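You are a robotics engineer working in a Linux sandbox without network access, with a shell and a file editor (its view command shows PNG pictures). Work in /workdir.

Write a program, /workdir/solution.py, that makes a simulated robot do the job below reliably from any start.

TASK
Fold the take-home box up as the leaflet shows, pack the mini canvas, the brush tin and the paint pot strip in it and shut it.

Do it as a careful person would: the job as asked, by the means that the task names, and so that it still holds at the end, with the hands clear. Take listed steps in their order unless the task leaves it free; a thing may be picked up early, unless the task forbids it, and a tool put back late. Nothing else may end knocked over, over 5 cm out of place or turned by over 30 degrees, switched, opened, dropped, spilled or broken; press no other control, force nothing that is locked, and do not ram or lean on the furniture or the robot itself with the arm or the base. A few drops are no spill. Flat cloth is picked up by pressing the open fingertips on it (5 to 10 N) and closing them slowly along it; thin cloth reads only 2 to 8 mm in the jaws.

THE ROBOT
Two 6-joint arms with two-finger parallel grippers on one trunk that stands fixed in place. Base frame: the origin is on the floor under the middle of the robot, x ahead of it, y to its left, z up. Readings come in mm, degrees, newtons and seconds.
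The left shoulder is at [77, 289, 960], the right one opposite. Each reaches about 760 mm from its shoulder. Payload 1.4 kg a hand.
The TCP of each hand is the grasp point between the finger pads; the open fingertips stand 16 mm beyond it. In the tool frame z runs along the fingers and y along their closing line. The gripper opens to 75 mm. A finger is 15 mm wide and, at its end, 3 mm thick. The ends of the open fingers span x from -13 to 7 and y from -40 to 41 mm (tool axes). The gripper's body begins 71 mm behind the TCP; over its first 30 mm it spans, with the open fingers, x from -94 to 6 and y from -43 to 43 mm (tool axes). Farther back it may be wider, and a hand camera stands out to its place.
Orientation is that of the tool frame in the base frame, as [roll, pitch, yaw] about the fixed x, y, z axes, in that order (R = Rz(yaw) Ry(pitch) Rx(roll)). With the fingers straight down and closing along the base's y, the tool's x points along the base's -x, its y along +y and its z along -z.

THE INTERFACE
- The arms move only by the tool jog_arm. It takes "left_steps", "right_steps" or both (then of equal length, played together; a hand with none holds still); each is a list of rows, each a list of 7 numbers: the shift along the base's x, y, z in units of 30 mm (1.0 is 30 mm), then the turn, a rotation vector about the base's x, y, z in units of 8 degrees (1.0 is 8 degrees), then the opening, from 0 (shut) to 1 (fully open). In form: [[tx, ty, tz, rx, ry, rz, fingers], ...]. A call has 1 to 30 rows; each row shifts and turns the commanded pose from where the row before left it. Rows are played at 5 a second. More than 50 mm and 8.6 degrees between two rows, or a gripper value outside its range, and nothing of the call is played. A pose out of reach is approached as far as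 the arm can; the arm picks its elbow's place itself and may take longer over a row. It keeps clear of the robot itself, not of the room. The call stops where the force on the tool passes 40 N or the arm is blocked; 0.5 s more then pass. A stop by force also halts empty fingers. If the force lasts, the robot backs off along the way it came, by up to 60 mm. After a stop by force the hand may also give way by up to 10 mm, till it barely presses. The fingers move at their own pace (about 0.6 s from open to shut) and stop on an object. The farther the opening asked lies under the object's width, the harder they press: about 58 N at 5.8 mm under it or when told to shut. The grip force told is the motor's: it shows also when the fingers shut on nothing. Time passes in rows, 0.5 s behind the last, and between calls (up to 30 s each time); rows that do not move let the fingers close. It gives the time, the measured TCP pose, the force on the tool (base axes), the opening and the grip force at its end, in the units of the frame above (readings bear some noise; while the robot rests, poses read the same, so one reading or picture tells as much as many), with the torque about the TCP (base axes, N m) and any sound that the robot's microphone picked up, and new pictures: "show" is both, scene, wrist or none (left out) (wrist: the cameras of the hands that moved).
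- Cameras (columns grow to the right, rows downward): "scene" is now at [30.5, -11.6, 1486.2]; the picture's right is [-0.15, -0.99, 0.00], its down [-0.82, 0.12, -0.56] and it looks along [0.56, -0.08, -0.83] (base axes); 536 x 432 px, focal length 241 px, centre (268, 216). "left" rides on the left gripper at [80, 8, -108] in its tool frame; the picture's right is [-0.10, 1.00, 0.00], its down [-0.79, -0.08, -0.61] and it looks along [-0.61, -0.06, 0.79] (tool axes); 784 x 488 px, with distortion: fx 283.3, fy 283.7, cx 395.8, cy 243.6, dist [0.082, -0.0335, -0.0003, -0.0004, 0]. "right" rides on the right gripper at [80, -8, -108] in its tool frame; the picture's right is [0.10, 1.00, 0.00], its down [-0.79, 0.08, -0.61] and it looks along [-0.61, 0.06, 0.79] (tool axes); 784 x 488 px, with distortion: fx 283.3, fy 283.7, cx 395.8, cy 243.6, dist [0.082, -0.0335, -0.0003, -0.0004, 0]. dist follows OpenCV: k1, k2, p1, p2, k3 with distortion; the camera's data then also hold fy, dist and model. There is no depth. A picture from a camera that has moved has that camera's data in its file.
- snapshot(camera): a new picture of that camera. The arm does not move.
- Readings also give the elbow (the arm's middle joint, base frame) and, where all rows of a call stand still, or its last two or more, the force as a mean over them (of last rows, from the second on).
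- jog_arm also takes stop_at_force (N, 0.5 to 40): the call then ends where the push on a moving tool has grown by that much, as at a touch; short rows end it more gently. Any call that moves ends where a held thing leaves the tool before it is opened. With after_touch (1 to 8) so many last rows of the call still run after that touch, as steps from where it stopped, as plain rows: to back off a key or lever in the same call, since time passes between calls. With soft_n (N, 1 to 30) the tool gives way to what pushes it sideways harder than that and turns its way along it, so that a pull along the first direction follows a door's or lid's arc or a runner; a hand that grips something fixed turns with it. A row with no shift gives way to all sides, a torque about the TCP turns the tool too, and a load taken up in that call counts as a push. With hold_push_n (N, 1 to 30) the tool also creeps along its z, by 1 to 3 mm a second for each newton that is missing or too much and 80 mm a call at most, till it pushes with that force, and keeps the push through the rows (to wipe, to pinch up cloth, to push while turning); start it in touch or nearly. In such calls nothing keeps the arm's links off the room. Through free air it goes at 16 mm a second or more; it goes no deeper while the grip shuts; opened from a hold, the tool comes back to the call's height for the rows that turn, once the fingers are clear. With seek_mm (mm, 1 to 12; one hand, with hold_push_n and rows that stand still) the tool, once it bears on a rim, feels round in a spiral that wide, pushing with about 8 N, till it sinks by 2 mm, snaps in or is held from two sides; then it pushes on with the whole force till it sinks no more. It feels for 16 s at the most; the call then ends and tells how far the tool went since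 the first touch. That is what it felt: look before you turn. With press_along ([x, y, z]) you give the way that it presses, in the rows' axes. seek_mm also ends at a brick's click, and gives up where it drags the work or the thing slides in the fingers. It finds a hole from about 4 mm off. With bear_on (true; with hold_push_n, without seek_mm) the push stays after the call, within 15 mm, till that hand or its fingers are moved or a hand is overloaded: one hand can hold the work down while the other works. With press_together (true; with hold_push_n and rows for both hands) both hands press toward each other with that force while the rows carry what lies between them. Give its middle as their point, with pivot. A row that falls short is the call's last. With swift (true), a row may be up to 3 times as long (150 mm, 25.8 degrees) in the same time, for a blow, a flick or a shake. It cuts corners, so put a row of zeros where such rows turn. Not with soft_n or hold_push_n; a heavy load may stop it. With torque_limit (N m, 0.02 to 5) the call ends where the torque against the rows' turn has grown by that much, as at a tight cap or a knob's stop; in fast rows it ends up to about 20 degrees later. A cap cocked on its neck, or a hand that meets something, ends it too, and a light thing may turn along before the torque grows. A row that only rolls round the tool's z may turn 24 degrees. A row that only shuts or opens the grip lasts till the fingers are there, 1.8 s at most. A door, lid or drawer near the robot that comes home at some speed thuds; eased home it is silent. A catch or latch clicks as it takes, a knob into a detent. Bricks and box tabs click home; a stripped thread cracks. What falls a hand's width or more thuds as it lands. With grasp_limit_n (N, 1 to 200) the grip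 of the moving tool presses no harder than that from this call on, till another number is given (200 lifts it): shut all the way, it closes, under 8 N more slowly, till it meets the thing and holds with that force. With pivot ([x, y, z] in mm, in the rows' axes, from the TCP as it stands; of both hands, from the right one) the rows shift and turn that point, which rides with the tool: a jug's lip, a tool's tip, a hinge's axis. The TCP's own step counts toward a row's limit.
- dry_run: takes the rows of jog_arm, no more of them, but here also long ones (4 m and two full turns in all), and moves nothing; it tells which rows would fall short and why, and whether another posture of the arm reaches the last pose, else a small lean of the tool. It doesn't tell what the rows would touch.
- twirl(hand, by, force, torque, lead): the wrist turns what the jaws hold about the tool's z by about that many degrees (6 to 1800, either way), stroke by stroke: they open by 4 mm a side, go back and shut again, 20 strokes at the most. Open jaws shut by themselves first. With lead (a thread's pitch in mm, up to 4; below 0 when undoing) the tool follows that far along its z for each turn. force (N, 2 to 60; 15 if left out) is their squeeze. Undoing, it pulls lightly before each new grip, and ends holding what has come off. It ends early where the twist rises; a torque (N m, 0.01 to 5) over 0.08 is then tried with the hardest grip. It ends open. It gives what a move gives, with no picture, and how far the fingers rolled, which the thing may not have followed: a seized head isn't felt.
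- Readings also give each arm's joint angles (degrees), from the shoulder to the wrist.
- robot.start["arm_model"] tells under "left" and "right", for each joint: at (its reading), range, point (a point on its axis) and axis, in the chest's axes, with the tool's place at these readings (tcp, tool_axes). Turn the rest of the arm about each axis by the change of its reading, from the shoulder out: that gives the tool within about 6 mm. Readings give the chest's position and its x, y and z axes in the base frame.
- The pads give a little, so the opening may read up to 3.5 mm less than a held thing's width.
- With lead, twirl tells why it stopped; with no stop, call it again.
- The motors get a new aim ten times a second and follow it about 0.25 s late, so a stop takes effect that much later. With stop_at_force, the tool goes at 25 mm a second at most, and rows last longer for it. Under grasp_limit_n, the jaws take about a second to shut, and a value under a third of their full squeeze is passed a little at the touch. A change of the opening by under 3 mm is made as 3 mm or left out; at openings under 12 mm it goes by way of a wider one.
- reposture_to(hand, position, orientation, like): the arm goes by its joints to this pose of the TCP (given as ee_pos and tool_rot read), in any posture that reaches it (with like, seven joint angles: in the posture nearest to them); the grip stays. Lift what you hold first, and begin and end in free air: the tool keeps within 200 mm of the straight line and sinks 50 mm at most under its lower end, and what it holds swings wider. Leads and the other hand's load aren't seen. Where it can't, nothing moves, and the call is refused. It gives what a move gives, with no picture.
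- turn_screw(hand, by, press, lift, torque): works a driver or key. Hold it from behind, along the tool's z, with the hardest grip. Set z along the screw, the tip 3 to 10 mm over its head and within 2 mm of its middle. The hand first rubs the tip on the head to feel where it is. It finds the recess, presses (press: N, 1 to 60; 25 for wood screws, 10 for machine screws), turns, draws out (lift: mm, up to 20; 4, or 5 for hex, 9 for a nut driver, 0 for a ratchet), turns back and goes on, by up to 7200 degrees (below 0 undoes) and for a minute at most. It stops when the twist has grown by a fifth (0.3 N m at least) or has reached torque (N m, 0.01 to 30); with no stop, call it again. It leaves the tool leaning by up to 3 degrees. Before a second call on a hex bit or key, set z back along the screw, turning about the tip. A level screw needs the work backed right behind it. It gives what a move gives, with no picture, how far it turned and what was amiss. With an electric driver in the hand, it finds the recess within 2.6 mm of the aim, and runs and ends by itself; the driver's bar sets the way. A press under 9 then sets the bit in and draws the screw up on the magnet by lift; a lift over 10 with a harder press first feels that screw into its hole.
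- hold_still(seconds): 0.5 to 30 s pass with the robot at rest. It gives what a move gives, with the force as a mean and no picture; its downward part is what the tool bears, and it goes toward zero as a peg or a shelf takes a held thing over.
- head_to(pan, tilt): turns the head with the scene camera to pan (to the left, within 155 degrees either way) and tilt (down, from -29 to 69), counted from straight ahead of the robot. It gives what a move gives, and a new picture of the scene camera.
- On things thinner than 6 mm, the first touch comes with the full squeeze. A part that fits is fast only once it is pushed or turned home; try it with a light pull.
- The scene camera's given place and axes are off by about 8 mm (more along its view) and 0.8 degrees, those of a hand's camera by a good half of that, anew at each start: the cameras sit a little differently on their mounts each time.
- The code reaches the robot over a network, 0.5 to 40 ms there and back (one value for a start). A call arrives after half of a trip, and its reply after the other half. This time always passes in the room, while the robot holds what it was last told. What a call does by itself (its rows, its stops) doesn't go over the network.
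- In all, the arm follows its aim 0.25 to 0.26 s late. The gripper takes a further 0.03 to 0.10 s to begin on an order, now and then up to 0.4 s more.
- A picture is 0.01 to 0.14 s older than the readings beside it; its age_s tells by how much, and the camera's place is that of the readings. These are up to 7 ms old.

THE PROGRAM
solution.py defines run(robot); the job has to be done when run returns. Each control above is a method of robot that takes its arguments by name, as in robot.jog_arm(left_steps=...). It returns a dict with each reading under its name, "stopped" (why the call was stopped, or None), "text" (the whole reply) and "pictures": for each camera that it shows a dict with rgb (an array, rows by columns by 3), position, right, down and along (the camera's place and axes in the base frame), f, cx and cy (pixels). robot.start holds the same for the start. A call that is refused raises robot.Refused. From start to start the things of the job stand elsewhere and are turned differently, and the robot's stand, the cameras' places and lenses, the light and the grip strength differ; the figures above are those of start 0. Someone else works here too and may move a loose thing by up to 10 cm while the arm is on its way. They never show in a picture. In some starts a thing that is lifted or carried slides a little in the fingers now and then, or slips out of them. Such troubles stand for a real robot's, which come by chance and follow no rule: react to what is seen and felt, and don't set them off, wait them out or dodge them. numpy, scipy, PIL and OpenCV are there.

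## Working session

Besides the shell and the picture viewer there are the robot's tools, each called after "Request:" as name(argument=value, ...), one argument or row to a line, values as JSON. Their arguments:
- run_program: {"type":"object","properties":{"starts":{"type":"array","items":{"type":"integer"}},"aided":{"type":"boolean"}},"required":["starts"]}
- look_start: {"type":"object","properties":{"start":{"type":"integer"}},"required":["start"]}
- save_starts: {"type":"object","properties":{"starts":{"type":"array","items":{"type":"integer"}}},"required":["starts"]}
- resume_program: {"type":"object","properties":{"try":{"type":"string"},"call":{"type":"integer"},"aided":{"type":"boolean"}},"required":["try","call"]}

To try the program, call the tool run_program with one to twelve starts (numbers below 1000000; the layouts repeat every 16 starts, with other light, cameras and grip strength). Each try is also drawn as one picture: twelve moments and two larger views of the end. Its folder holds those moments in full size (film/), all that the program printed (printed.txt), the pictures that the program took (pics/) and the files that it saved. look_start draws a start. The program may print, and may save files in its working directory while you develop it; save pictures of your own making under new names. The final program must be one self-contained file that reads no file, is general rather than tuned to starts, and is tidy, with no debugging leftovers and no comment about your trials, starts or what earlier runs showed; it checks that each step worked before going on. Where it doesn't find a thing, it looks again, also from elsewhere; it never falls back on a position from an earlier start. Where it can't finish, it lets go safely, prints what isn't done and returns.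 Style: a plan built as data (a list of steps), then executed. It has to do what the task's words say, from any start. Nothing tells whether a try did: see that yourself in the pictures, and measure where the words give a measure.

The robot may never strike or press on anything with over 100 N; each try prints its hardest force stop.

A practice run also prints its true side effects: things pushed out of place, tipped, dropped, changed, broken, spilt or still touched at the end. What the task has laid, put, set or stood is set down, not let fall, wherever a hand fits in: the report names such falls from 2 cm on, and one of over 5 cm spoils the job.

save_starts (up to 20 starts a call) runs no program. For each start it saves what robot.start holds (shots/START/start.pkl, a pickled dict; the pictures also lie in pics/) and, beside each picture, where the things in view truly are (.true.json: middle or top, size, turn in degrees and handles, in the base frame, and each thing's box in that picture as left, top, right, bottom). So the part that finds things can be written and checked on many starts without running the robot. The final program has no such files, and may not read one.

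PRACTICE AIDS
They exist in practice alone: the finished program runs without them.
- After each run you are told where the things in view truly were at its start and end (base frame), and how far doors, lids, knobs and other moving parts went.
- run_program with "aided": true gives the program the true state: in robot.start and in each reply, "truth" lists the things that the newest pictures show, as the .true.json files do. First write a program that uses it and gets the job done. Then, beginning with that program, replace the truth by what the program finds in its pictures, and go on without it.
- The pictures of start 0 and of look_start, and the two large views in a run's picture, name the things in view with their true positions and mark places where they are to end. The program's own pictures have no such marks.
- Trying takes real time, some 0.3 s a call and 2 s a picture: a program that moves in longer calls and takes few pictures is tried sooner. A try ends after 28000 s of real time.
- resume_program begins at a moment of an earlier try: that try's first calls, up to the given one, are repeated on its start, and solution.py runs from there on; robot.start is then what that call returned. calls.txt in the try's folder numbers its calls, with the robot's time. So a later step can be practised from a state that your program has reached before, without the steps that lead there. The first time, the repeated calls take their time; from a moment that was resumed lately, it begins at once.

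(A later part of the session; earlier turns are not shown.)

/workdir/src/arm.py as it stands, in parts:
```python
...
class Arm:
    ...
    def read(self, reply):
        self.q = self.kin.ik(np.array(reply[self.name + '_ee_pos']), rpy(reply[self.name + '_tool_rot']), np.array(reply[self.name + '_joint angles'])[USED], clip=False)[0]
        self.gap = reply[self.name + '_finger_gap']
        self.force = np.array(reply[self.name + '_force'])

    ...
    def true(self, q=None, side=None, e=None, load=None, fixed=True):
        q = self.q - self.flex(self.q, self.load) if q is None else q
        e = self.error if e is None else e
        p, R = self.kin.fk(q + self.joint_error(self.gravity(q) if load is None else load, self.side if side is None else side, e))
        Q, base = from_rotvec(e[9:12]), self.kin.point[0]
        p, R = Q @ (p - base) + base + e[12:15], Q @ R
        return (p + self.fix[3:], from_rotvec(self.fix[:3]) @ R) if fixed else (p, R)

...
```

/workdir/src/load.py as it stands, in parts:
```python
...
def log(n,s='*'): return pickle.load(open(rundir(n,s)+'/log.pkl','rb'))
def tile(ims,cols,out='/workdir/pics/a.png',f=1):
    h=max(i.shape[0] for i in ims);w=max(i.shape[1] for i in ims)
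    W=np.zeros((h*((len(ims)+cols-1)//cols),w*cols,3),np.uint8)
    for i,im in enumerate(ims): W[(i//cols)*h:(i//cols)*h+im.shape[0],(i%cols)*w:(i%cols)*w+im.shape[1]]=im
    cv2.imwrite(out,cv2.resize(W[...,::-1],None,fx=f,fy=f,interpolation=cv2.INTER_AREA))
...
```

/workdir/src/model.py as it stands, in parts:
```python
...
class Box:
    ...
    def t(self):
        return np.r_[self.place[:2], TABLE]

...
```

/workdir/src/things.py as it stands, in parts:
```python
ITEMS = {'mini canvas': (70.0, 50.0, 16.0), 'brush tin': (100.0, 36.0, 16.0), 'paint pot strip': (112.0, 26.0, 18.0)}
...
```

Request:
run_program(
  starts=[14],
  aided=true,
)

```text
start 14: the program ran to its end; ended at 100 s after 62 calls; force stops 1, the hardest at 40 N; side effects: none; picture: runs/078_start14/film.png
truly, at the start (base frame, mm): take-home box middle [511.0, -311.0, 731.0], turned 167.0 degrees; mini canvas middle [490.0, 84.0, 738.0], turned 90.0 degrees; take-home box inside top [511.0, -313.0, 733.0], turned 167.0 degrees; brush tin middle [606.0, 17.0, 738.0], turned -131.0 degrees; paint pot strip middle [523.0, -66.0, 739.0], turned 179.0 degrees; take-home box right side middle [401.0, -285.0, 731.0], turned to 0.0 degrees (shut 90.0, open 0.0); take-home box right front ear middle [429.0, -171.0, 731.0], turned to -0.0 degrees (shut 90.0, open 0.0); take-home box right back ear middle [374.0, -399.0, 731.0], turned to 0.0 degrees (shut 90.0, open 0.0); take-home box front wall middle [539.0, -196.0, 731.0], turned to -0.0 degrees (shut 90.0, open 0.0); take-home box wall top middle [546.0, -167.0, 731.0], turned to -0.0 degrees (shut 90.0, open 0.0); take-home box inner wall middle [553.0, -139.0, 731.0], turned to -0.0 degrees (shut 90.0, open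 0.0); take-home box back wall middle [484.0, -426.0, 731.0], turned to -0.0 degrees (shut 90.0, open 0.0); take-home box right lid wing middle [357.0, -516.0, 731.0], turned to 0.0 degrees (shut 90.0, open 0.0); take-home box left side middle [622.0, -338.0, 731.0], turned to 0.0 degrees (shut 90.0, open 0.0); take-home box left front ear middle [649.0, -223.0, 731.0], turned to -0.0 degrees (shut 90.0, open 0.0); take-home box lid middle [458.0, -536.0, 731.0], turned to 0.0 degrees (shut 90.0, open 0.0)
truly, at the end (base frame, mm): take-home box middle [511.0, -311.0, 731.0], turned 167.0 degrees; mini canvas middle [501.0, 158.0, 738.0], turned 80.0 degrees; take-home box inside top [511.0, -313.0, 733.0], turned 167.0 degrees; brush tin middle [593.0, 163.0, 738.0], turned -118.0 degrees; paint pot strip middle [521.0, -41.0, 739.0], turned 180.0 degrees; take-home box right back ear middle [374.0, -399.0, 731.0], turned to 0.0 degrees (shut 90.0, open 0.0); take-home box back wall middle [484.0, -426.0, 731.0], turned to -0.0 degrees (shut 90.0, open 0.0); take-home box right side middle [401.0, -285.0, 731.0], turned to 0.0 degrees (shut 90.0, open 0.0); take-home box right lid wing middle [357.0, -516.0, 731.0], turned to 0.0 degrees (shut 90.0, open 0.0); take-home box lid middle [458.0, -536.0, 731.0], turned to 0.0 degrees (shut 90.0, open 0.0); take-home box left back ear middle [594.0, -452.0, 731.0], turned to 0.0 degrees (shut 90.0, open 0.0); take-home box right front ear middle [429.0, -171.0, 731.0], turned to -0.0 degrees (shut 90.0, open 0.0); take-home box left side middle [622.0, -338.0, 731.0], turned to 0.0 degrees (shut 90.0, open 0.0); take-home box front wall middle [539.0, -196.0, 731.0], turned to -0.0 degrees (shut 90.0, open 0.0); take-home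 box left lid wing middle [557.0, -564.0, 731.0], turned to 0.0 degrees (shut 90.0, open 0.0); take-home box wall top middle [546.0, -167.0, 731.0], turned to -0.0 degrees (shut 90.0, open 0.0)
truly, parts that move: take-home box right side turns from 90 (shut) to 0 (open) degrees: 0 at the start, 0 to 0 on the way, 0 at the end; take-home box right front ear turns from 90 (shut) to 0 (open) degrees: -0 at the start, -0 to -0 on the way, -0 at the end; take-home box right back ear turns from 90 (shut) to 0 (open) degrees: 0 at the start, 0 to 0 on the way, 0 at the end; take-home box front wall turns from 90 (shut) to 0 (open) degrees: -0 at the start, -0 to -0 on the way, -0 at the end; take-home box wall top turns from 90 (shut) to 0 (open) degrees: -0 at the start, -0 to -0 on the way, -0 at the end; take-home box inner wall turns from 90 (shut) to 0 (open) degrees: -0 at the start, -0 to -0 on the way, -0 at the end; take-home box back wall turns from 90 (shut) to 0 (open) degrees: -0 at the start, -0 to -0 on the way, -0 at the end; take-home box right lid wing turns from 90 (shut) to 0 (open) degrees: 0 at the start, 0 to 0 on the way, 0 at the end
FAILED make room: Trouble('it did not come out right')
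```

```bash
cd /workdir/runs/078_start14; cut -c1-220 log.txt | head -60
```

```text
== find the blank and the things to pack t=0
2 table 360.0 736.0 302.0 [248|99%] off=0.0,0.0,0.0  box=511,-311,731,167,0
== find the hands t=2
4 aim [189|100%] l 2.1,-0.1,3.0,-21.5,-40.6,4.9 
5 aim [252|96%] r 1.8,-0.7,0.0,-2.9,-6.8,6.4 
== make room t=6
7 sight mini canvas [ 1.  1. -1.] 
16 slid mini canvas to [505. 153.] at 503,133,93 true 491,134,738,93 
18 sight brush tin [1. 7. 0.] 
27 slid brush tin to [605.  163.1] at 604,162,62 true 593,163,738,62 
29 sight paint pot strip [5. 2. 0.] 
39 slid paint pot strip to [435.  217.5] at 530,-49,-1 true 521,-50,739,179 
41 sight paint pot strip [4. 2. 0.] 
   ! 46 stopped in row 5 (left hand): the force on the tool passed its limit a
51 slid paint pot strip to [435.  217.5] at 529,-42,0 true 521,-43,739,0 
53 sight paint pot strip [ 5.  2. -1.] 
62 slid paint pot strip to [435.  217.5] at 529,-40,-1 true 521,-41,739,0 
Traceback (most recent call last):
  File "solution.py", line 1320, in dev
    perform(job, step)
    ~~~~~~~^^^^^^^^^^^
  File "solution.py", line 1204, in perform
    raise Trouble(trouble)
<run_path>.Trouble: it did not come out right
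FAILED make room: Trouble('it did not come out right')
```

View /workdir/runs/078_start14/film.png

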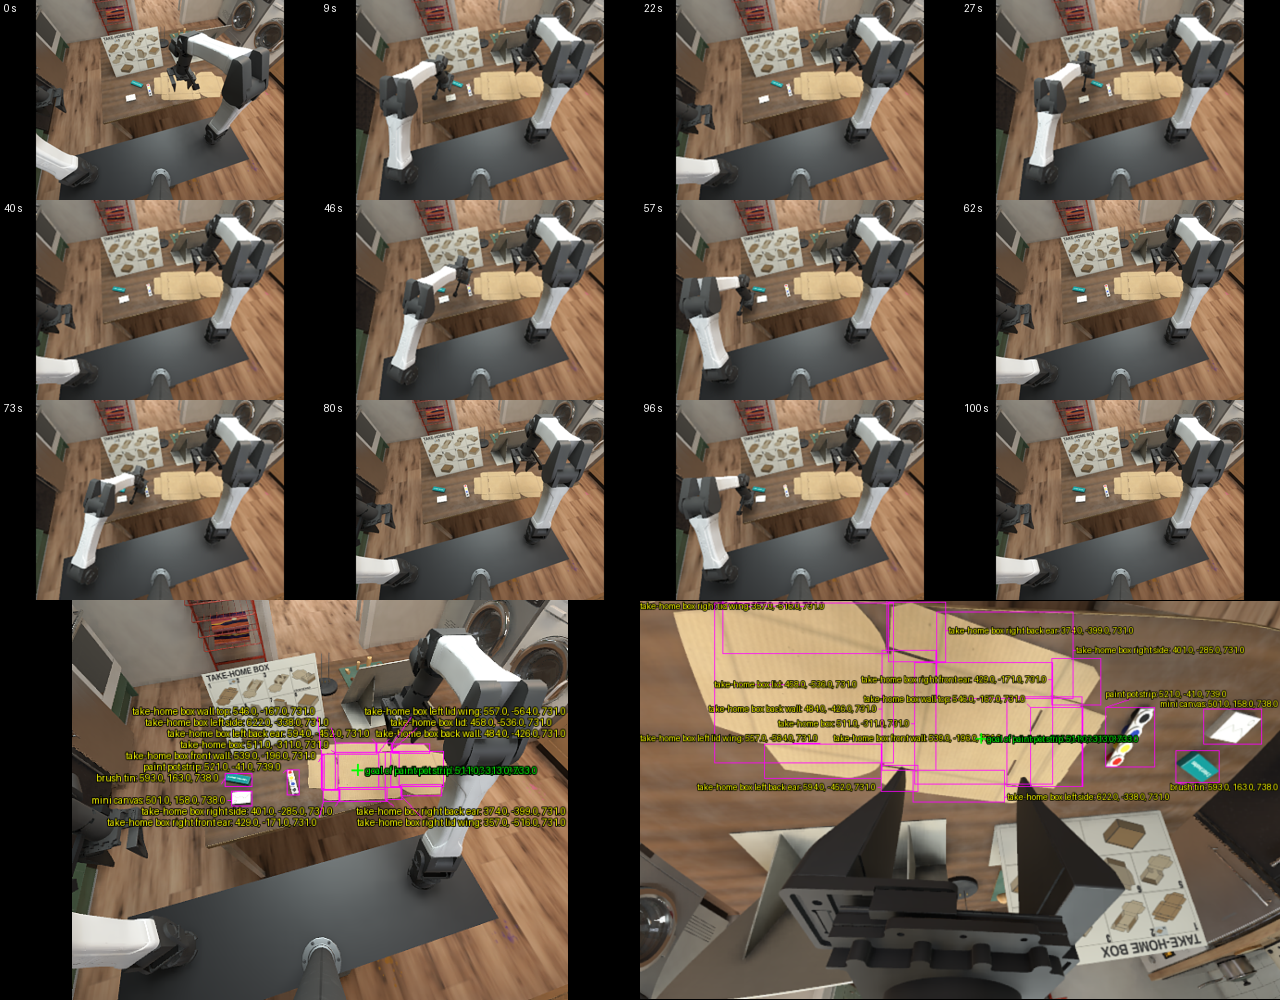

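```bash
cd /workdir/src; cat > t3.py <<'E'
exec(open('load.py').read())
L=log(78)
for d in L:
    if 27<=d['n']<=50 and 'left_ee_pos' in d:
        a=d['arms']['left']
        print(d['n'],d['left_ee_pos'],np.array(d['left_tool_rot']),d['left_force'],d['left_finger_gap'],a['load'][:3],len(d['kw'].get('left_steps',[])), d['stopped'])
ims=[d['pictures']['left']['rgb'] for d in L if d['n'] in (29,) ]
tile([cv2.resize(ims[0][60:360,200:600],None,fx=2,fy=2,interpolation=cv2.INTER_CUBIC)],1)
E
python3 t3.py
```

```text
28 [513.2, -72.9, 846.1] [-178.3   34.8  141.3] [-4.3, 4.0, 0.4] 40.0 [0. 0. 0.] 18 None
30 [526.5, -58.4, 823.6] [-178.2   34.9  143.4] [0.1, -0.8, 1.5] 0.0 [0. 0. 0.] 3 None
31 [525.5, -59.4, 776.3] [-178.2   34.6  143.4] [-2.2, 0.2, 1.3] 0.0 [0. 0. 0.] 6 None
32 [522.3, -67.9, 780.6] [-178.1   34.8  142.7] [-4.3, 3.4, 0.6] 0.0 [0. 0. 0.] 4 None
33 [519.4, -65.8, 766.7] [-178.1   33.8  142.6] [-0.1, -0.4, 10.8] 0.0 [ 0.  0. -6.] 4 None
34 [426.8, 228.0, 757.0] [179.5  -0.3 167.9] [3.1, -0.8, -1.4] 0.0 [0. 0. 0.] 30 None
35 [428.8, 224.6, 760.2] [-179.9    0.4  167.7] [1.4, -0.1, -1.4] 0.0 [0. 0. 0.] 1 None
36 [441.8, 221.9, 819.0] [-179.7    3.4  167.8] [-0.4, 0.2, -0.6] 0.0 [0. 0. 0.] 2 None
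37 [438.2, 222.2, 856.9] [-179.7    2.7  167.8] [0.6, 0.2, -0.6] 0.0 [0. 0. 0.] 2 None
38 [283.5, 404.1, 926.1] [-179.9    1.1 -179.3] [1.4, 0.3, 0.6] 74.6 [0. 0. 0.] 9 None
40 [514.7, -54.6, 845.9] [-178.9   32.7  142.7] [-5.0, 2.3, 0.0] 39.6 [0. 0. 0.] 17 None
42 [527.6, -42.5, 824.7] [-178.9   32.7  144.5] [0.1, -0.9, 0.8] 0.0 [0. 0. 0.] 3 None
43 [526.4, -43.4, 776.4] [-178.9   32.5  144.5] [-0.4, 0.3, 1.3] 0.0 [0. 0. 0.] 6 None
44 [521.3, -51.9, 778.5] [-177.9   32.7  143.9] [3.2, -1.7, -1.1] 0.0 [0. 0. 0.] 4 None
45 [517.6, -50.3, 766.6] [-177.9   31.9  143.8] [0.2, 1.9, 8.0] 0.0 [ 0.  0. -6.] 4 None
46 [499.8, -11.4, 751.6] [-177.4   24.4  146.2] [0.4, -0.1, -0.7] 0.0 [0. 0. 0.] 27 stopped in row 5 (left hand): the force on the tool passed its limit at 40 N (the readings are from after the stop); the commanded pose is now the measured one
47 [499.7, -11.7, 751.6] [-177.4   24.4  146.2] [-0.2, -0.8, 0.1] 0.0 [0. 0. 0.] 0 None
48 [506.5, -14.7, 826.1] [-177.4   26.3  146.3] [-0.3, 0.4, -0.5] 0.0 [0. 0. 0.] 4 None
49 [504.0, -11.4, 862.7] [-177.4   25.7  146.3] [0.1, -0.1, -1.4] 0.0 [0. 0. 0.] 2 None
50 [284.8, 401.4, 923.2] [-179.1    1.1 -179.5] [3.5, 0.9, 0.8] 74.9 [0. 0. 0.] 16 None
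```

View /workdir/pics/a.png

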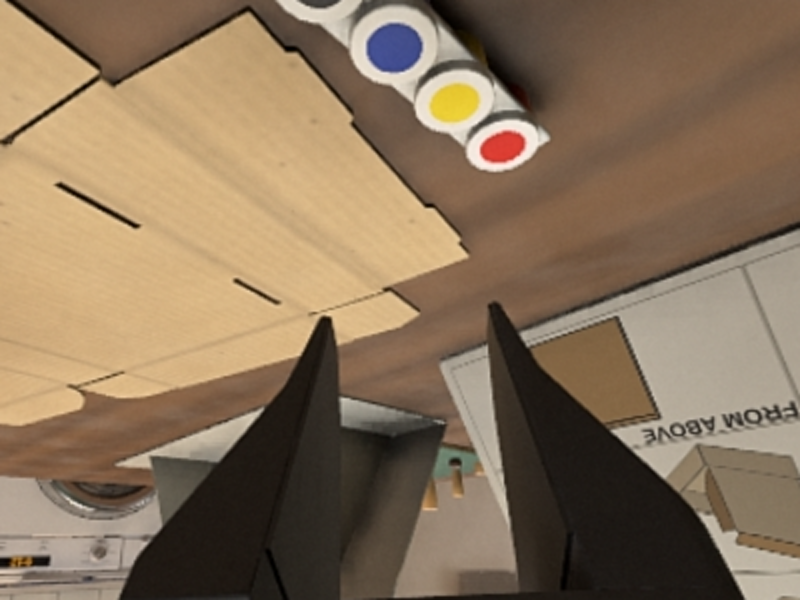

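```bash
cd /workdir/src; cat > t3.py <<'E'
exec(open('load.py').read())
for S in range(16):
    TR={}
    for cam in ('scene','left','right'): TR.update({t['name']:t for t in json.load(open(f'/workdir/shots/{S}/pics/000_{cam}.true.json'))['things']})
    o=f'{S:2d}'
    for n in ITEMS:
        if n not in TR: o+=' | ?'; continue
        c=np.array(TR[n]['centre'][:2]); d=c-[60,300]; e=c-[60,-300]
        m=(TR[n]['yaw']-np.degrees(np.arctan2(d[1],d[0]))+90)%180-90
        o+=f' | {n.split()[-1]} {c[0]:.0f},{c[1]:4.0f} rl {np.linalg.norm(d):.0f} m {m:3.0f} rr {np.linalg.norm(e):.0f}'
    print(o)
E
python3 t3.py
```

```text
 0 | canvas 486, 188 rl 440 m -29 rr 648 | tin 636, -44 rl 671 m -20 rr 630 | strip 495,   9 rl 523 m -62 rr 534
 1 | canvas 437, 260 rl 379 m  28 rr 675 | tin 569,  20 rl 581 m  49 rr 601 | strip 434,  66 rl 441 m  72 rr 523
 2 | canvas 454, 171 rl 415 m -21 rr 614 | tin 565, 235 rl 509 m  -1 rr 736 | strip 616,  61 rl 605 m -27 rr 663
 3 | canvas 399, 162 rl 366 m  42 rr 573 | tin 417, 246 rl 361 m  12 rr 652 | strip 281,  88 rl 306 m  90 rr 447
 4 | canvas 424, 209 rl 375 m -54 rr 626 | tin 545, 243 rl 488 m -14 rr 728 | strip 394, 104 rl 387 m  35 rr 524
 5 | canvas 491, 243 rl 435 m -30 rr 693 | tin 503,  65 rl 501 m -18 rr 574 | strip 343, 131 rl 330 m -76 rr 516
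 6 | canvas 306, 176 rl 275 m   4 rr 536 | tin 402, 156 rl 371 m -81 rr 570 | strip 472, 198 rl 424 m -87 rr 646
 7 | canvas 400, 185 rl 359 m  -5 rr 592 | tin 494, 116 rl 471 m -62 rr 601 | strip 319,  74 rl 344 m -69 rr 455
 8 | canvas 362, 214 rl 314 m -88 rr 596 | tin 481, 142 rl 450 m -14 rr 610 | strip 279, 128 rl 278 m  40 rr 481
 9 | canvas 403, 215 rl 353 m  80 rr 619 | tin 552, 249 rl 495 m  63 rr 737 | strip 486, 120 rl 462 m  42 rr 598
10 | canvas 264, 315 rl 205 m -61 rr 648 | tin 402, 279 rl 343 m -63 rr 672 | strip 403, 147 rl 376 m   9 rr 563
11 | canvas 482, 162 rl 444 m -27 rr 626 | tin 512,  32 rl 525 m -41 rr 561 | strip 395, -15 rl 460 m  15 rr 440
12 | canvas 427, 238 rl 372 m  11 rr 651 | tin 333, 307 rl 273 m   8 rr 666 | strip 515, 136 rl 484 m  68 rr 630
13 | canvas 333, 345 rl 277 m  16 rr 700 | tin 481, 187 rl 436 m  38 rr 644 | strip 344, 153 rl 320 m  63 rr 535
14 | canvas 490,  84 rl 481 m -63 rr 577 | tin 606,  17 rl 615 m  76 rr 631 | strip 523, -66 rl 590 m  37 rr 519
15 | canvas 338,  96 rl 345 m  66 rr 484 | tin 438, 205 rl 390 m   2 rr 631 | strip 481,  50 rl 490 m  34 rr 547
```

```bash
cd /workdir/runs; ls 060_start3 | head; for r in 060 059 058 057 056 055 054 067 068 074 075; do echo "--- $r"; cat ${r}_start3/printed.txt | cut -c1-170 | head -${N:-0}; done 2>/dev/null | head -5; cut -c1-190 060_start3/printed.txt | head -30; ls /workdir
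```

```text
calls.txt
ck_f.pkl
film
film.png
log.pkl
pics
printed.txt
solution.py
--- 060
--- 059
--- 058
--- 057
--- 056
left [12, 17, -90, -90]
right [12, 19, 24, 18]
332 low r 45.8,-88.2,8.8 e=0,-1,1/0,0,0 F=-0,1,2 g=30.1/0 sideN=88 sideF=88 fearN=90 fearF=90 bearN=86 bearF=82 front=90 top=70 inner=106 box=382,-171,731,-179,0
334 shut r 46.5,-87.3,8.1 e=1,0,0/0,0,0 F=0,-0,4 g=11.0/6 inner=108
336 a12 F0 r 46.9,-88.9,9.3 e=5,1,1/1,-0,0 F=2,2,1 g=9.2/13 box=380,-173,732,-178,0
338 a16 F4 r 47.3,-89.8,9.1 e=5,0,1/0,-1,0 F=4,0,6 g=9.1/10 top=72
340 a19 F10 r 47.3,-89.7,15.0 e=4,0,7/1,-0,0 F=4,1,14 g=9.1/11 top=74 inner=106 box=381,-173,737,-178,3
   ! 341  ['heard: click, click']
342 a22 F16 r 45.6,-90.5,19.5 e=3,-1,12/1,0,0 F=4,1,22 g=9.1/11 top=81 inner=100 box=381,-173,741,-178,5
344 a22 F22 r 48.2,-89.3,17.8 e=4,1,10/2,-0,0 F=4,1,28 g=9.1/11 top=82 inner=98
346 a22 F28 r 50.2,-87.9,15.5 e=6,2,7/2,-1,0 F=3,0,32 g=9.2/11 top=88 inner=92
348 g14 r 56.1,-85.7,18.5 e=11,4,10/2,-3,-0 F=4,0,33 g=14.1/0 top=90 inner=89 box=382,-173,732,-178,0
350 g20 r 56.1,-84.8,18.7 e=11,5,10/2,-3,0 F=4,1,33 g=19.9/0 back=-2 box=382,-173,734,-178,2
352 g30 r 56.2,-82.4,18.9 e=11,6,10/2,-3,-0 F=4,2,32 g=29.6/0 sideN=90 sideF=90 top=92 inner=87 lid=-2 box=382,-172,739,-178,5
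354 off r 43.4,-88.1,42.4 e=-0,0,2/-0,-0,-1 F=-3,-0,-0 g=29.9/0 back=0 lid=-0 box=383,-170,731,-177,0
CKPT f 356
sideN=90 sideF=90 fearN=90 fearF=90 bearN=86 bearF=81 front=90 top=93 inner=87 box=383,-170,731,-177,0
__pycache__
dev
lay.py
pics
runs
shots
solution.py
src
start0
```

```bash
cd /workdir/runs; grep -l "curl 88 156" */printed.txt | tr '\n' ' '; echo; f=$(grep -l "curl 88 156" */printed.txt | tail -1); cut -c1-170 $f | head -50
```

```text
059_start3/printed.txt 
252 up l 19.2,-103.7,15.2 e=1,3,2/1,-0,-0 F=-1,-0,4 g=0.0/39 sideN=79 sideF=79 fearN=96 fearF=96 bearN=86 bearF=82 top=154 inner=7 box=382,-175,731,-179,0
CKPT o 254
259 grip l 20.8,-143.9,29.4 e=2,0,-3/0,-1,0 F=-1,5,0 g=2.1/50 fearN=84 fearF=76 front=1 top=88 inner=3
261 top l 20.3,-117.0,74.1 e=2,7,1/1,-1,0 F=5,-5,-5 g=2.1/50 sideF=76 fearF=80 front=59 top=38 inner=-4
CKPT p 264
284 up l 14.7,-100.8,50.2 e=-4,0,4/1,0,-0 F=-2,-4,2 g=0.0/38 sideF=74 fearN=94 fearF=100 front=82 top=69 inner=-0
CKPT u 284
286 open l 17.9,-90.4,56.5 e=-0,-6,-6/-1,-1,1 F=-1,-2,-2 g=50.2/1 fearN=84 fearF=86 front=68 top=78 inner=1
288 curl 82 90 l 17.6,-80.2,58.3 e=-1,-2,3/-0,0,-0 F=2,-4,4 g=47.3/0 sideF=76 fearN=99 fearF=104 front=80
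290 curl 82 102 l 17.7,-76.8,56.5 e=-1,1,6/0,-0,0 F=3,-2,6 g=44.7/2 sideN=82 sideF=79 fearN=105 fearF=112 front=83 top=80 inner=4
292 curl 84 114 l 17.9,-72.1,52.8 e=-0,4,9/1,-1,0 F=2,-1,10 g=44.9/3 sideN=85 sideF=83 fearN=113 fearF=121 front=88 top=81
294 curl 86 126 l 17.5,-73.1,47.3 e=-1,3,11/1,-0,0 F=3,-1,12 g=40.3/2 sideN=91 sideF=92 fearN=116 fearF=124 top=90
296 curl 88 138 l 17.5,-73.8,48.4 e=-1,3,18/1,-1,0 F=2,-3,15 g=36.5/6 inner=5
298 curl 88 148 l 17.0,-75.9,49.9 e=-1,3,23/1,-0,0 F=2,-2,14 g=31.8/6 fearN=113 fearF=122
300 curl 88 156 l 15.4,-80.8,50.0 e=-3,0,24/1,0,0 F=-0,2,8 g=27.2/2 fearN=107 fearF=116 front=84 top=96
303 low l 16.6,-80.0,48.0 e=-2,1,38/1,0,0 F=-3,-1,21 g=27.2/2 
305 gap 22 l 16.1,-82.9,49.0 e=-2,-0,41/1,0,-0 F=-1,1,11 g=23.4/6 fearN=105 inner=3
307 gap 18 l 15.6,-83.4,48.9 e=-3,1,41/1,0,-0 F=-3,2,12 g=19.7/7 
309 gap 14 l 15.2,-84.5,49.4 e=-3,1,41/1,0,-0 F=-2,2,12 g=15.0/7 front=87 inner=1
311 gap 10 l 15.0,-84.9,49.3 e=-3,2,41/2,1,-0 F=-2,1,12 g=11.4/6 front=88
313 gap 0 l 15.0,-87.3,50.4 e=-3,0,42/1,1,-0 F=3,-3,8 g=0.0/35 sideN=89 sideF=89 fearN=102 fearF=100 top=92 inner=-1
315 gap 0 l 15.0,-87.3,50.4 e=-3,0,42/1,1,-0 F=4,-4,9 g=0.0/36 
317 gap 9 l 14.6,-86.0,50.4 e=-3,1,42/2,1,-0 F=-2,2,13 g=9.6/0 fearN=99 fearF=96 front=86 inner=0
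319 gap 0 l 14.5,-86.5,50.4 e=-4,1,42/2,1,-0 F=2,-1,9 g=0.0/38 fearF=94 front=90 top=90
321 open l 12.2,-82.7,48.5 e=-6,4,38/2,1,-0 F=5,-5,3 g=29.9/0 fearN=93 fearF=89 front=84 top=96 inner=4
CKPT w 321
329 F0 r 1.9,-83.3,55.1 e=3,2,-2/-0,0,0 F=1,1,3 g=49.7/0 sideN=81 sideF=80 fearN=84 fearF=76 front=25 top=106 inner=2
331 F8 r 0.7,-84.4,38.7 e=3,1,-18/-0,0,-0 F=-1,1,3 g=49.7/0 fearF=82 front=9 top=125 inner=4
333 F16 r 0.6,-75.3,22.4 e=11,3,-35/-0,-2,-0 F=-0,1,7 g=49.3/0 fearN=90 fearF=90 front=4 top=143 inner=6 box=374,-167,732,-177,0
335 F24 r 0.4,-75.5,22.4 e=10,2,-35/-0,-2,-0 F=-0,1,16 g=48.7/0 sideN=82
337 F30 r 0.5,-75.6,22.3 e=10,2,-35/-0,-2,-0 F=-1,1,21 g=48.2/0 
340 off r -7.6,-81.1,84.7 e=3,-3,-2/-2,0,-0 F=1,0,-0 g=49.8/0 sideN=80 fearN=84 fearF=76 front=16 top=82 inner=1
CKPT f 342
sideN=80 sideF=79 fearN=84 fearF=76 bearN=86 bearF=82 front=16 top=82 inner=1 box=374,-167,732,-177,0
```

```bash
cd /workdir/runs; awk '/^RESUME/{f=1;next} f' 060_start3/solution.py | cut -c1-200; grep -l "inner=10[0-9]" */printed.txt | tr '\n' ' '; echo;  for r in 055 056 057 058; do echo "--- $r"; awk '/^RESUME/{f=1;next} f' ${r}_start3/solution.py | cut -c1-150 | head -14; head -1 ${r}_start3/printed.txt | cut -c1-100; tail -1 ${r}_start3/printed.txt; done
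```

```text
def palm(self, h):
    self.look()
    def at(z, a, g, F=0, y=-88):
        R = tool([sin(a), 0, -cos(a)], X)
        tip = np.array([45, y, z])
        return self.pose(tip, R, g, [(tip + R @ [-82, 0, -76], -F * Z)])
    for hh in HANDS: print(hh, [round(self.rig.arm[hh].slack([at(8, a, 10)])) for a in (0, 10, 17, 24)])
    self.approach(h, at(60, 5, 30), 30, clear=80, gap=0)
    self.rig.move({h: [at(8, 5, 30)]}, speed=8, settle=1)
    self.rig.picture(h); self.tell(h, 'low')
    self.rig.move({h: [at(8, 5, 0)] * 10}, grasp_limit_n=9)
    self.rig.picture(h); self.tell(h, 'shut')
    for a, F in ((12, 0), (16, 4), (19, 10), (22, 16), (22, 22), (22, 28)):
        self.rig.move({h: [at(8, a, 0, F)] * 5}, speed=8)
        self.rig.picture(h); self.tell(h, f'a{a} F{F}')
    for g in (14, 20, 30):
        self.rig.move({h: [at(8, a, g, F)] * 5}, speed=8)
        self.rig.picture(h); self.tell(h, f'g{g}')
    self.rig.move({h: [at(8, a, g, 0), at(40, 10, 30)]}, speed=8)
    self.rig.picture(h); self.tell(h, 'off')
STEPS=[(palm,'right'),('park','right'),('ck','f')]
def run(robot): dev(robot, STEPS)
036_start3/printed.txt 044_start3/printed.txt 045_start3/printed.txt 046_start3/printed.txt 053_start3/printed.txt 054_start3/printed.txt 055_start3/printed.txt 060_start3/printed.txt 
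--- 055
def test(job):
    rig=job.rig; h='left'; arm=rig.arm[h]
    r=rig.arm['right']; r.cmd=r.kin.fk(r.q); r.goal=r.q.copy(); r.load=np.zeros(6); r.side*=0
    def show(tag):
        rig.picture(h); job.tell(h,tag)
    V=tool(-Z,X)
    for g in (22,18,14,10,0):
        rig.move({h:[job.pose([18,-86,8.],V,g)]*6})
    rig.move({h:[job.pose([18,-88,12.],V,0)]*3+[job.pose([18,-88,12.],V,40)]*6}); show('open')
    job.park(h); job.rise('right',height=80); h='right'; job.look(); job.ck('t')
    R=job.easiest(h,lambda R:[job.pose([0,-88,57],R)],[tool(-Z,s*Y) for s in (-1,1)])
    tip=np.array([0,-88,57.])
    job.approach(h,job.pose(tip,R),50,clear=80,gap=10); show('over')
    for F in (0,8,16,24,30,34):
   ! 296 stopped in row 2 (left hand): the held thing left the tool; the commanded pose is now the  
sideN=88 sideF=88 fearN=90 fearF=90 bearN=86 bearF=82 front=90 top=70 inner=106 box=382,-171,731,-179,0
--- 056
STEPS=[('bend_top','left',45,130),('ck','o'),('roll','left'),('ck','w'),('park','left'),('rise','right'),('seat','right'),('park','right'),('ck','f')]
def run(robot): dev(robot, STEPS)
239 up l 17.2,-119.5,35.8 e=-1,-0,2/-0,-0,0 F=1,-6,3 g=0.0/39 sideN=79 sideF=79 fearN=83 fearF=78 be
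sideN=79 sideF=79 fearN=63 fearF=76 bearN=86 bearF=82 top=50 box=382,-177,731,-179,0
--- 057
STEPS=[('pull_front','left'),('ck','p'),('roll','left'),('ck','w'),('park','left'),('rise','right'),('seat','right'),('park','right'),('ck','f')]
def run(robot): dev(robot, STEPS)
247 grip l 17.2,-153.0,31.1 e=-1,-1,-1/-0,-0,-0 F=1,2,-0 g=2.1/50 sideN=79 sideF=79 fearN=83 fearF=7
sideN=75 sideF=79 fearN=84 fearF=76 bearN=86 bearF=82 front=12 top=67 inner=9 box=374,-166,732,-179,0
--- 058
STEPS=[('roll','left'),('ck','w'),('park','left'),('rise','right'),('seat','right'),('park','right'),('ck','f')]
def run(robot): dev(robot, STEPS)
275 open l 20.7,-95.5,60.4 e=3,-4,-6/-1,-1,0 F=1,-3,-3 g=54.0/0 sideN=78 sideF=74 fearN=84 fearF=81 
sideN=79 sideF=80 fearN=68 fearF=61 bearN=86 bearF=82 front=13 top=46 inner=4 box=369,-191,732,-177,0
```

```bash
cd /workdir/runs; for r in 052 053 054; do echo "--- $r"; awk '/^RESUME/{f=1;next} f' ${r}_start3/solution.py | cut -c1-190 | head -24; cut -c1-170 ${r}_start3/printed.txt; done; cut -c1-170 055_start3/printed.txt;  awk '/def roll\(/{f=1} /def seat|def raise_lid/{f=0} f' 054_start3/solution.py | head -40
```

```text
--- 052
def test(job):
    rig=job.rig; h='left'; arm=rig.arm[h]
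    def show(tag):
        rig.picture(h); job.tell(h,tag)
    V=tool(-Z,X)
    show('start')
    rig.move({h:[job.pose([18,-86,28.],V,18)]*2},speed=8); show('upright')
    for g in (14,11,8,0):
        rig.move({h:[job.pose([18,-88,26.],V,g)]*6}); show(f'g{g}')
    rig.robot.hold_still(seconds=3); show('wait')
    job.ck('s')
    rig.move({h:[job.pose([18,-88,26.],V,50)]*6}); show('open')
STEPS=[(test,)]
def run(robot): dev(robot, STEPS)
274 start l 16.5,-85.2,27.8 e=-2,5,6/2,1,-0 F=-2,5,2 g=15.8/29 sideN=89 sideF=89 fearN=90 fearF=90 bearN=86 bearF=82 front=89 top=88 inner=75 box=382,-177,731,-179,0
276 upright l 17.5,-83.4,30.5 e=0,2,3/0,0,-0 F=4,-6,1 g=18.6/3 top=91 inner=67
278 g14 l 15.5,-83.9,30.7 e=-2,3,5/1,1,-0 F=-4,5,0 g=15.9/14 top=88 inner=74
280 g11 l 16.6,-85.0,30.7 e=-2,3,5/1,1,-0 F=1,-1,-0 g=15.2/27 top=85 inner=79
282 g8 l 16.3,-84.9,31.2 e=-2,3,5/1,1,-0 F=1,-1,1 g=14.4/50 front=90 top=82 inner=83
284 g0 l 15.9,-84.7,31.4 e=-2,3,5/1,1,-0 F=2,-2,1 g=14.2/51 inner=84
286 wait l 15.9,-84.7,31.4 e=-2,3,5/1,1,-0 F=2,-2,1 g=14.2/51 top=79 inner=87
CKPT s 286
288 open l 14.9,-82.7,29.6 e=-3,3,4/1,1,-0 F=1,-0,0 g=49.7/0 sideN=88 sideF=88 front=87 top=71 inner=64 box=383,-175,731,-179,0
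sideN=88 sideF=88 fearN=89 fearF=89 bearN=86 bearF=82 front=87 top=71 inner=64 box=383,-175,731,-179,0
--- 053
def test(job):
    rig=job.rig; h='left'; arm=rig.arm[h]
    def show(tag):
        rig.picture(h); job.tell(h,tag)
    V=tool(-Z,X)
    rig.picture('right'); show('start')
    rig.move({h:[job.pose([18,-83,28.],V,26)]*4+[job.pose([18,-82,10.],V,26)]},speed=6,settle=1); show('low')
    job.ck('low')
    for g in (22,18,14,10,0):
        rig.move({h:[job.pose([18,-86,10.],V,g)]*6}); show(f'g{g}')
    rig.robot.hold_still(seconds=3); show('wait')
    tip=np.array([18,-86,10.])
    for F in (4,8):
        rig.move({h:[job.pose(tip,V,0,[(tip,F*Z)])]*5}); show(f'F{F}')
    rig.picture('right')
    rig.move({h:[job.pose([18,-88,12.],V,0)]*3+[job.pose([18,-88,12.],V,40)]*6}); show('open')
STEPS=[(test,)]
def run(robot): dev(robot, STEPS)
289 start l 15.9,-84.7,31.4 e=-2,3,5/1,1,-0 F=2,-2,1 g=14.2/50 sideN=89 sideF=89 fearN=90 fearF=90 bearN=86 bearF=82 front=90 top=79 inner=87 box=383,-177,732,-179,0
292 low l 18.2,-79.4,3.3 e=1,-1,-7/0,-0,-0 F=2,-3,1 g=25.9/1 front=89 top=84 inner=78 box=383,-173,731,-179,0
CKPT low 292
294 g22 l 17.2,-81.8,3.8 e=-0,2,-6/0,0,-0 F=-4,6,-2 g=21.0/6 top=82 inner=85 box=383,-175,732,-179,0
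296 g18 l 18.0,-83.2,3.6 e=-0,1,-6/0,-0,-0 F=-1,2,0 g=18.5/7 top=77 inner=93
   ! 297 stopped in row 2 (left hand): the held thing left the tool; the commanded pose is now the  []
298 g14 l 19.3,-86.3,3.7 e=0,0,0/0,0,0 F=-1,-2,-1 g=13.1/8 top=70 inner=105
   ! 299 stopped in row 4 (left hand): the held thing left the tool; the commanded pose is now the  []
300 g10 l 19.4,-86.5,5.8 e=0,0,0/0,0,0 F=-0,0,-1 g=10.0/9 front=90 inner=109
302 g0 l 18.7,-88.6,6.8 e=1,-3,-3/-1,-0,0 F=-1,1,-3 g=8.5/42 top=73 inner=108
304 wait l 18.7,-87.6,6.8 e=1,-3,-3/-1,-0,0 F=-1,1,-3 g=8.5/42 
306 F4 l 19.0,-88.7,9.0 e=2,-4,-1/-1,-0,-0 F=0,-2,-5 g=8.5/42 back=2 box=383,-175,734,-179,2
308 F8 l 18.6,-87.0,16.7 e=3,-7,7/-2,-1,-0 F=1,-1,-8 g=8.7/44 top=71 inner=109 back=4 box=381,-170,739,-179,4
311 open l 16.7,-85.0,8.4 e=0,0,-4/0,0,-0 F=-3,4,-1 g=39.6/0 top=73 inner=106 back=0 box=382,-174,731,-179,0
sideN=88 sideF=88 fearN=90 fearF=90 bearN=86 bearF=82 front=90 top=73 inner=106 box=382,-174,731,-179,0
--- 054
def test(job):
    rig=job.rig; h='left'; arm=rig.arm[h]
    def show(tag):
        rig.picture(h); job.tell(h,tag)
    V=tool(-Z,X)
    for g in (22,18,14,10,0):
        rig.move({h:[job.pose([18,-86,8.],V,g)]*6})
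    print(rig.reply['text'][:900])
    rig.move({h:[job.pose([18,-88,12.],V,0)]*3+[job.pose([18,-88,12.],V,40)]*6}); show('open')
    job.park(h); job.rise('right',height=80); h='right'; job.look(); job.ck('t')
    R=job.easiest(h,lambda R:[job.pose([0,-88,57],R)],[tool(-Z,s*Y) for s in (-1,1)])
    tip=np.array([0,-88,57.])
    job.approach(h,job.pose(tip,R),50,clear=80,gap=10); show('over')
    for F in (0,8,16,24,30,34):
        rig.move({h:[job.pose(tip,R,50,[(tip,-F*Z)])]*5},speed=5); show(f'F{F}')
    rig.robot.hold_still(seconds=4); show('wait')
    rig.move({h:[job.pose(tip,R,50),job.pose(tip+30*Z,R,50)]}); show('off')
    job.park(h); job.ck('f')
STEPS=[(test,)]
def run(robot): dev(robot, STEPS)
   ! 296 stopped in row 2 (left hand): the held thing left the tool; the commanded pose is now the  []
time_s: 593.6
left_ee_pos: [358.9, -95.9, 760.0]
left_tool_rot: [-177.1, -1.2, -175.5]
left_force: [1.2, -0.5, -2.6]
left_mean force: [0.68, 0.12, -2.23]
left_moment: [0.01, 0.09, -0.05]
left_finger_gap: 8.5
left_finger_force: 39.3
left_joint angles: [48.0, 69.8, 0.0, 45.9, 62.8, 87.3, 52.6]
left_elbow: [238.9, 101.0, 1051.1]
right_ee_pos: [369.3, -203.4, 749.8]
right_tool_rot: [157.0, -3.0, 176.8]
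right_force: [-1.5, 0.2, 2.9]
right_mean force: [0.01, -0.29, 1.09]
right_moment: [-0.02, -0.09, 0.01]
right_finger_gap: 0.0
right_finger_force: 37.7
right_joint angles: [4.6, 40.0, 0.0, 111.9, 27.8, 66.9, 8.5]
right_elbow: [249.0, -285.0, 1162.1]
left joints allow a turn about the tool's z of: [60.0, -60.0]
chest position: [0.0, 0.1, 959.9]
chest axes: [[1.0, 0.0, 0.0], [0.0, 1.0, 0.0], [0.0, 0.0, 1.0]]
head pan, tilt: [8.6, 64.6]
stops so far: 1, the hardest at 40 N
300 open l 19.0,-88.2,7.2 e=3,-2,-5/-1,-0,-0 F=-3,3,-1 g=39.5/0 sideN=88 sideF=88 fearN=90 fearF=90 bearN=86 bearF=82 front=90 top=73 inner=106 box=381,-171,732,-179,0
CKPT t 303
307 over r -15.9,-115.1,114.6 e=-18,-27,48/-1,-7,-1 F=-2,-2,1 g=49.6/0 
309 F0 r -13.7,-113.7,104.0 e=-16,-25,47/-1,-7,-1 F=-1,1,1 g=49.6/0 
311 F8 r -7.9,-110.0,87.8 e=-11,-22,31/-0,-8,-1 F=-1,1,2 g=49.6/0 
313 F16 r 2.1,-108.2,70.1 e=-1,-20,13/-0,-11,-1 F=0,-0,0 g=49.6/0 
315 F24 r 12.8,-106.1,52.3 e=9,-18,-5/-0,-13,-2 F=0,1,1 g=49.6/0 
317 F30 r 22.6,-103.7,38.2 e=18,-15,-19/-0,-15,-2 F=1,2,0 g=49.6/0 
319 F34 r 27.3,-103.2,32.4 e=23,-15,-25/-0,-16,-2 F=1,1,0 g=49.6/0 
321 wait r 27.3,-103.2,32.4 e=23,-15,-25/-0,-16,-2 F=1,1,0 g=49.6/0 
323 off r -15.5,-115.1,132.8 e=-18,-27,46/-0,-8,-1 F=-0,-0,-1 g=49.6/0 
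CKPT f 325
sideN=88 sideF=88 fearN=90 fearF=90 bearN=86 bearF=82 front=90 top=73 inner=106 box=381,-171,732,-179,0
   ! 296 stopped in row 2 (left hand): the held thing left the tool; the commanded pose is now the  []
301 open l 18.2,-86.6,10.4 e=2,-1,-2/-0,-0,0 F=-3,5,-2 g=39.5/0 sideN=88 sideF=88 fearN=90 fearF=90 bearN=86 bearF=82 front=90 top=70 inner=106 box=382,-171,731,-179,0
CKPT t 304
308 over r 0.1,-90.2,69.4 e=-1,-2,2/-0,1,0 F=1,0,1 g=50.1/0 
310 F0 r 1.1,-88.6,58.1 e=0,-1,1/-0,0,0 F=1,0,2 g=50.1/0 
312 F8 r 1.5,-89.0,57.8 e=0,-1,1/-0,0,0 F=1,-0,11 g=50.0/0 
314 F16 r 1.4,-89.2,57.7 e=0,-1,1/-0,0,0 F=2,1,19 g=50.0/0 
316 F24 r 1.9,-88.8,57.6 e=1,-1,1/-0,0,0 F=1,0,27 g=50.0/0 inner=105
318 F30 r 4.7,-86.3,53.3 e=3,1,-4/0,-0,0 F=2,-0,32 g=50.0/0 
320 F34 r 4.7,-86.2,53.4 e=3,1,-4/1,-1,0 F=-0,-1,38 g=50.0/0 
322 wait r 4.7,-86.2,53.4 e=3,1,-4/1,-1,0 F=-0,-1,38 g=50.0/0 
324 off r 4.1,-85.9,87.5 e=3,2,0/0,-0,0 F=0,-0,-1 g=50.1/0 
CKPT f 326
sideN=88 sideF=88 fearN=90 fearF=90 bearN=86 bearF=82 front=90 top=70 inner=106 box=382,-171,731,-179,0
    def roll(self, h):
        """Raises the front wall, rolls the wall top and the inner wall over the ears and squeezes."""
        self.look()
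        R, rest = tool(lean(58, (0, 1)), X), self.angle['top']

        def lift(front, out):
            return self.pose(np.maximum(self.point('front', [18, -91.6 - out, -4], front=front)[0], [-99, -999, 9]), R, 0)

        def span(front, curl, opened=1.0, push=0):
            top = min(curl, 92)
            upper = self.point('inner', [18, -187, -1], front=front, top=top, inner=curl - top)[0]
            lower = self.point('front', [18, -np.interp(curl, [100, 135, 180], [136, 120, 112]), -1], front=front)[0]
            tilt, gap = np.clip(np.degrees(np.arctan2(*(upper - lower)[:0:-1])), 0, 58), np.linalg.norm(upper - lower)
            return self.fork(lower, tilt, gap * opened, 0, [(upper, push * unit([0, -0.42, -0.9]))])

        self.rig.follow(h, [lift(f, out) for f, out in ((0, 68), (4, 62), (9, 58), (15, 54), (24, 50), (34, 48), (45, 46), (56, 45), (67, 45), (77, 45), (84, 45))], 8, tries=2)
        self.rig.picture(h); self.tell(h, 'up')
        self.ck('u')
        self.rig.move({h: [span(84, rest, s) for s in (0.2, 0.4, 0.6, 0.8, 1)]}, speed=8)
        self.rig.picture(h); self.tell(h, 'open')
        for curl, push in ((60, 1), (75, 3), (90, 5), (100, 9), (110, 12), (120, 12), (130, 9), (145, 6), (160, 4), (170, 3), (180, 3)):
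            self.rig.move({h: [span(86, curl, 1, push)] * 4}, speed=8)
            self.rig.picture(h); self.tell(h, f'curl {curl}')
        self.angle.update(front=90, top=90, inner=90)
import pickle, os
np.set_printoptions(suppress=True, precision=1, linewidth=200)
class Spy:
    """dev only: logs every call."""
    def __init__(self, robot):
        self.robot, self.start, self.Refused = robot, robot.start, robot.Refused
        self.log, self.n, self.truth, self.rig = [], 0, {}, None
        self.see(robot.start)
    def see(self, r):
        for t in r.get('truth', []) or []:
            self.truth[t['name'].replace('take-home box ', '')] = dict(t, n=self.n)
    def __getattr__(self, name):
        f = getattr(self.robot, name)
        def call(**kw):
            r = f(**kw)
            self.n += 1
```

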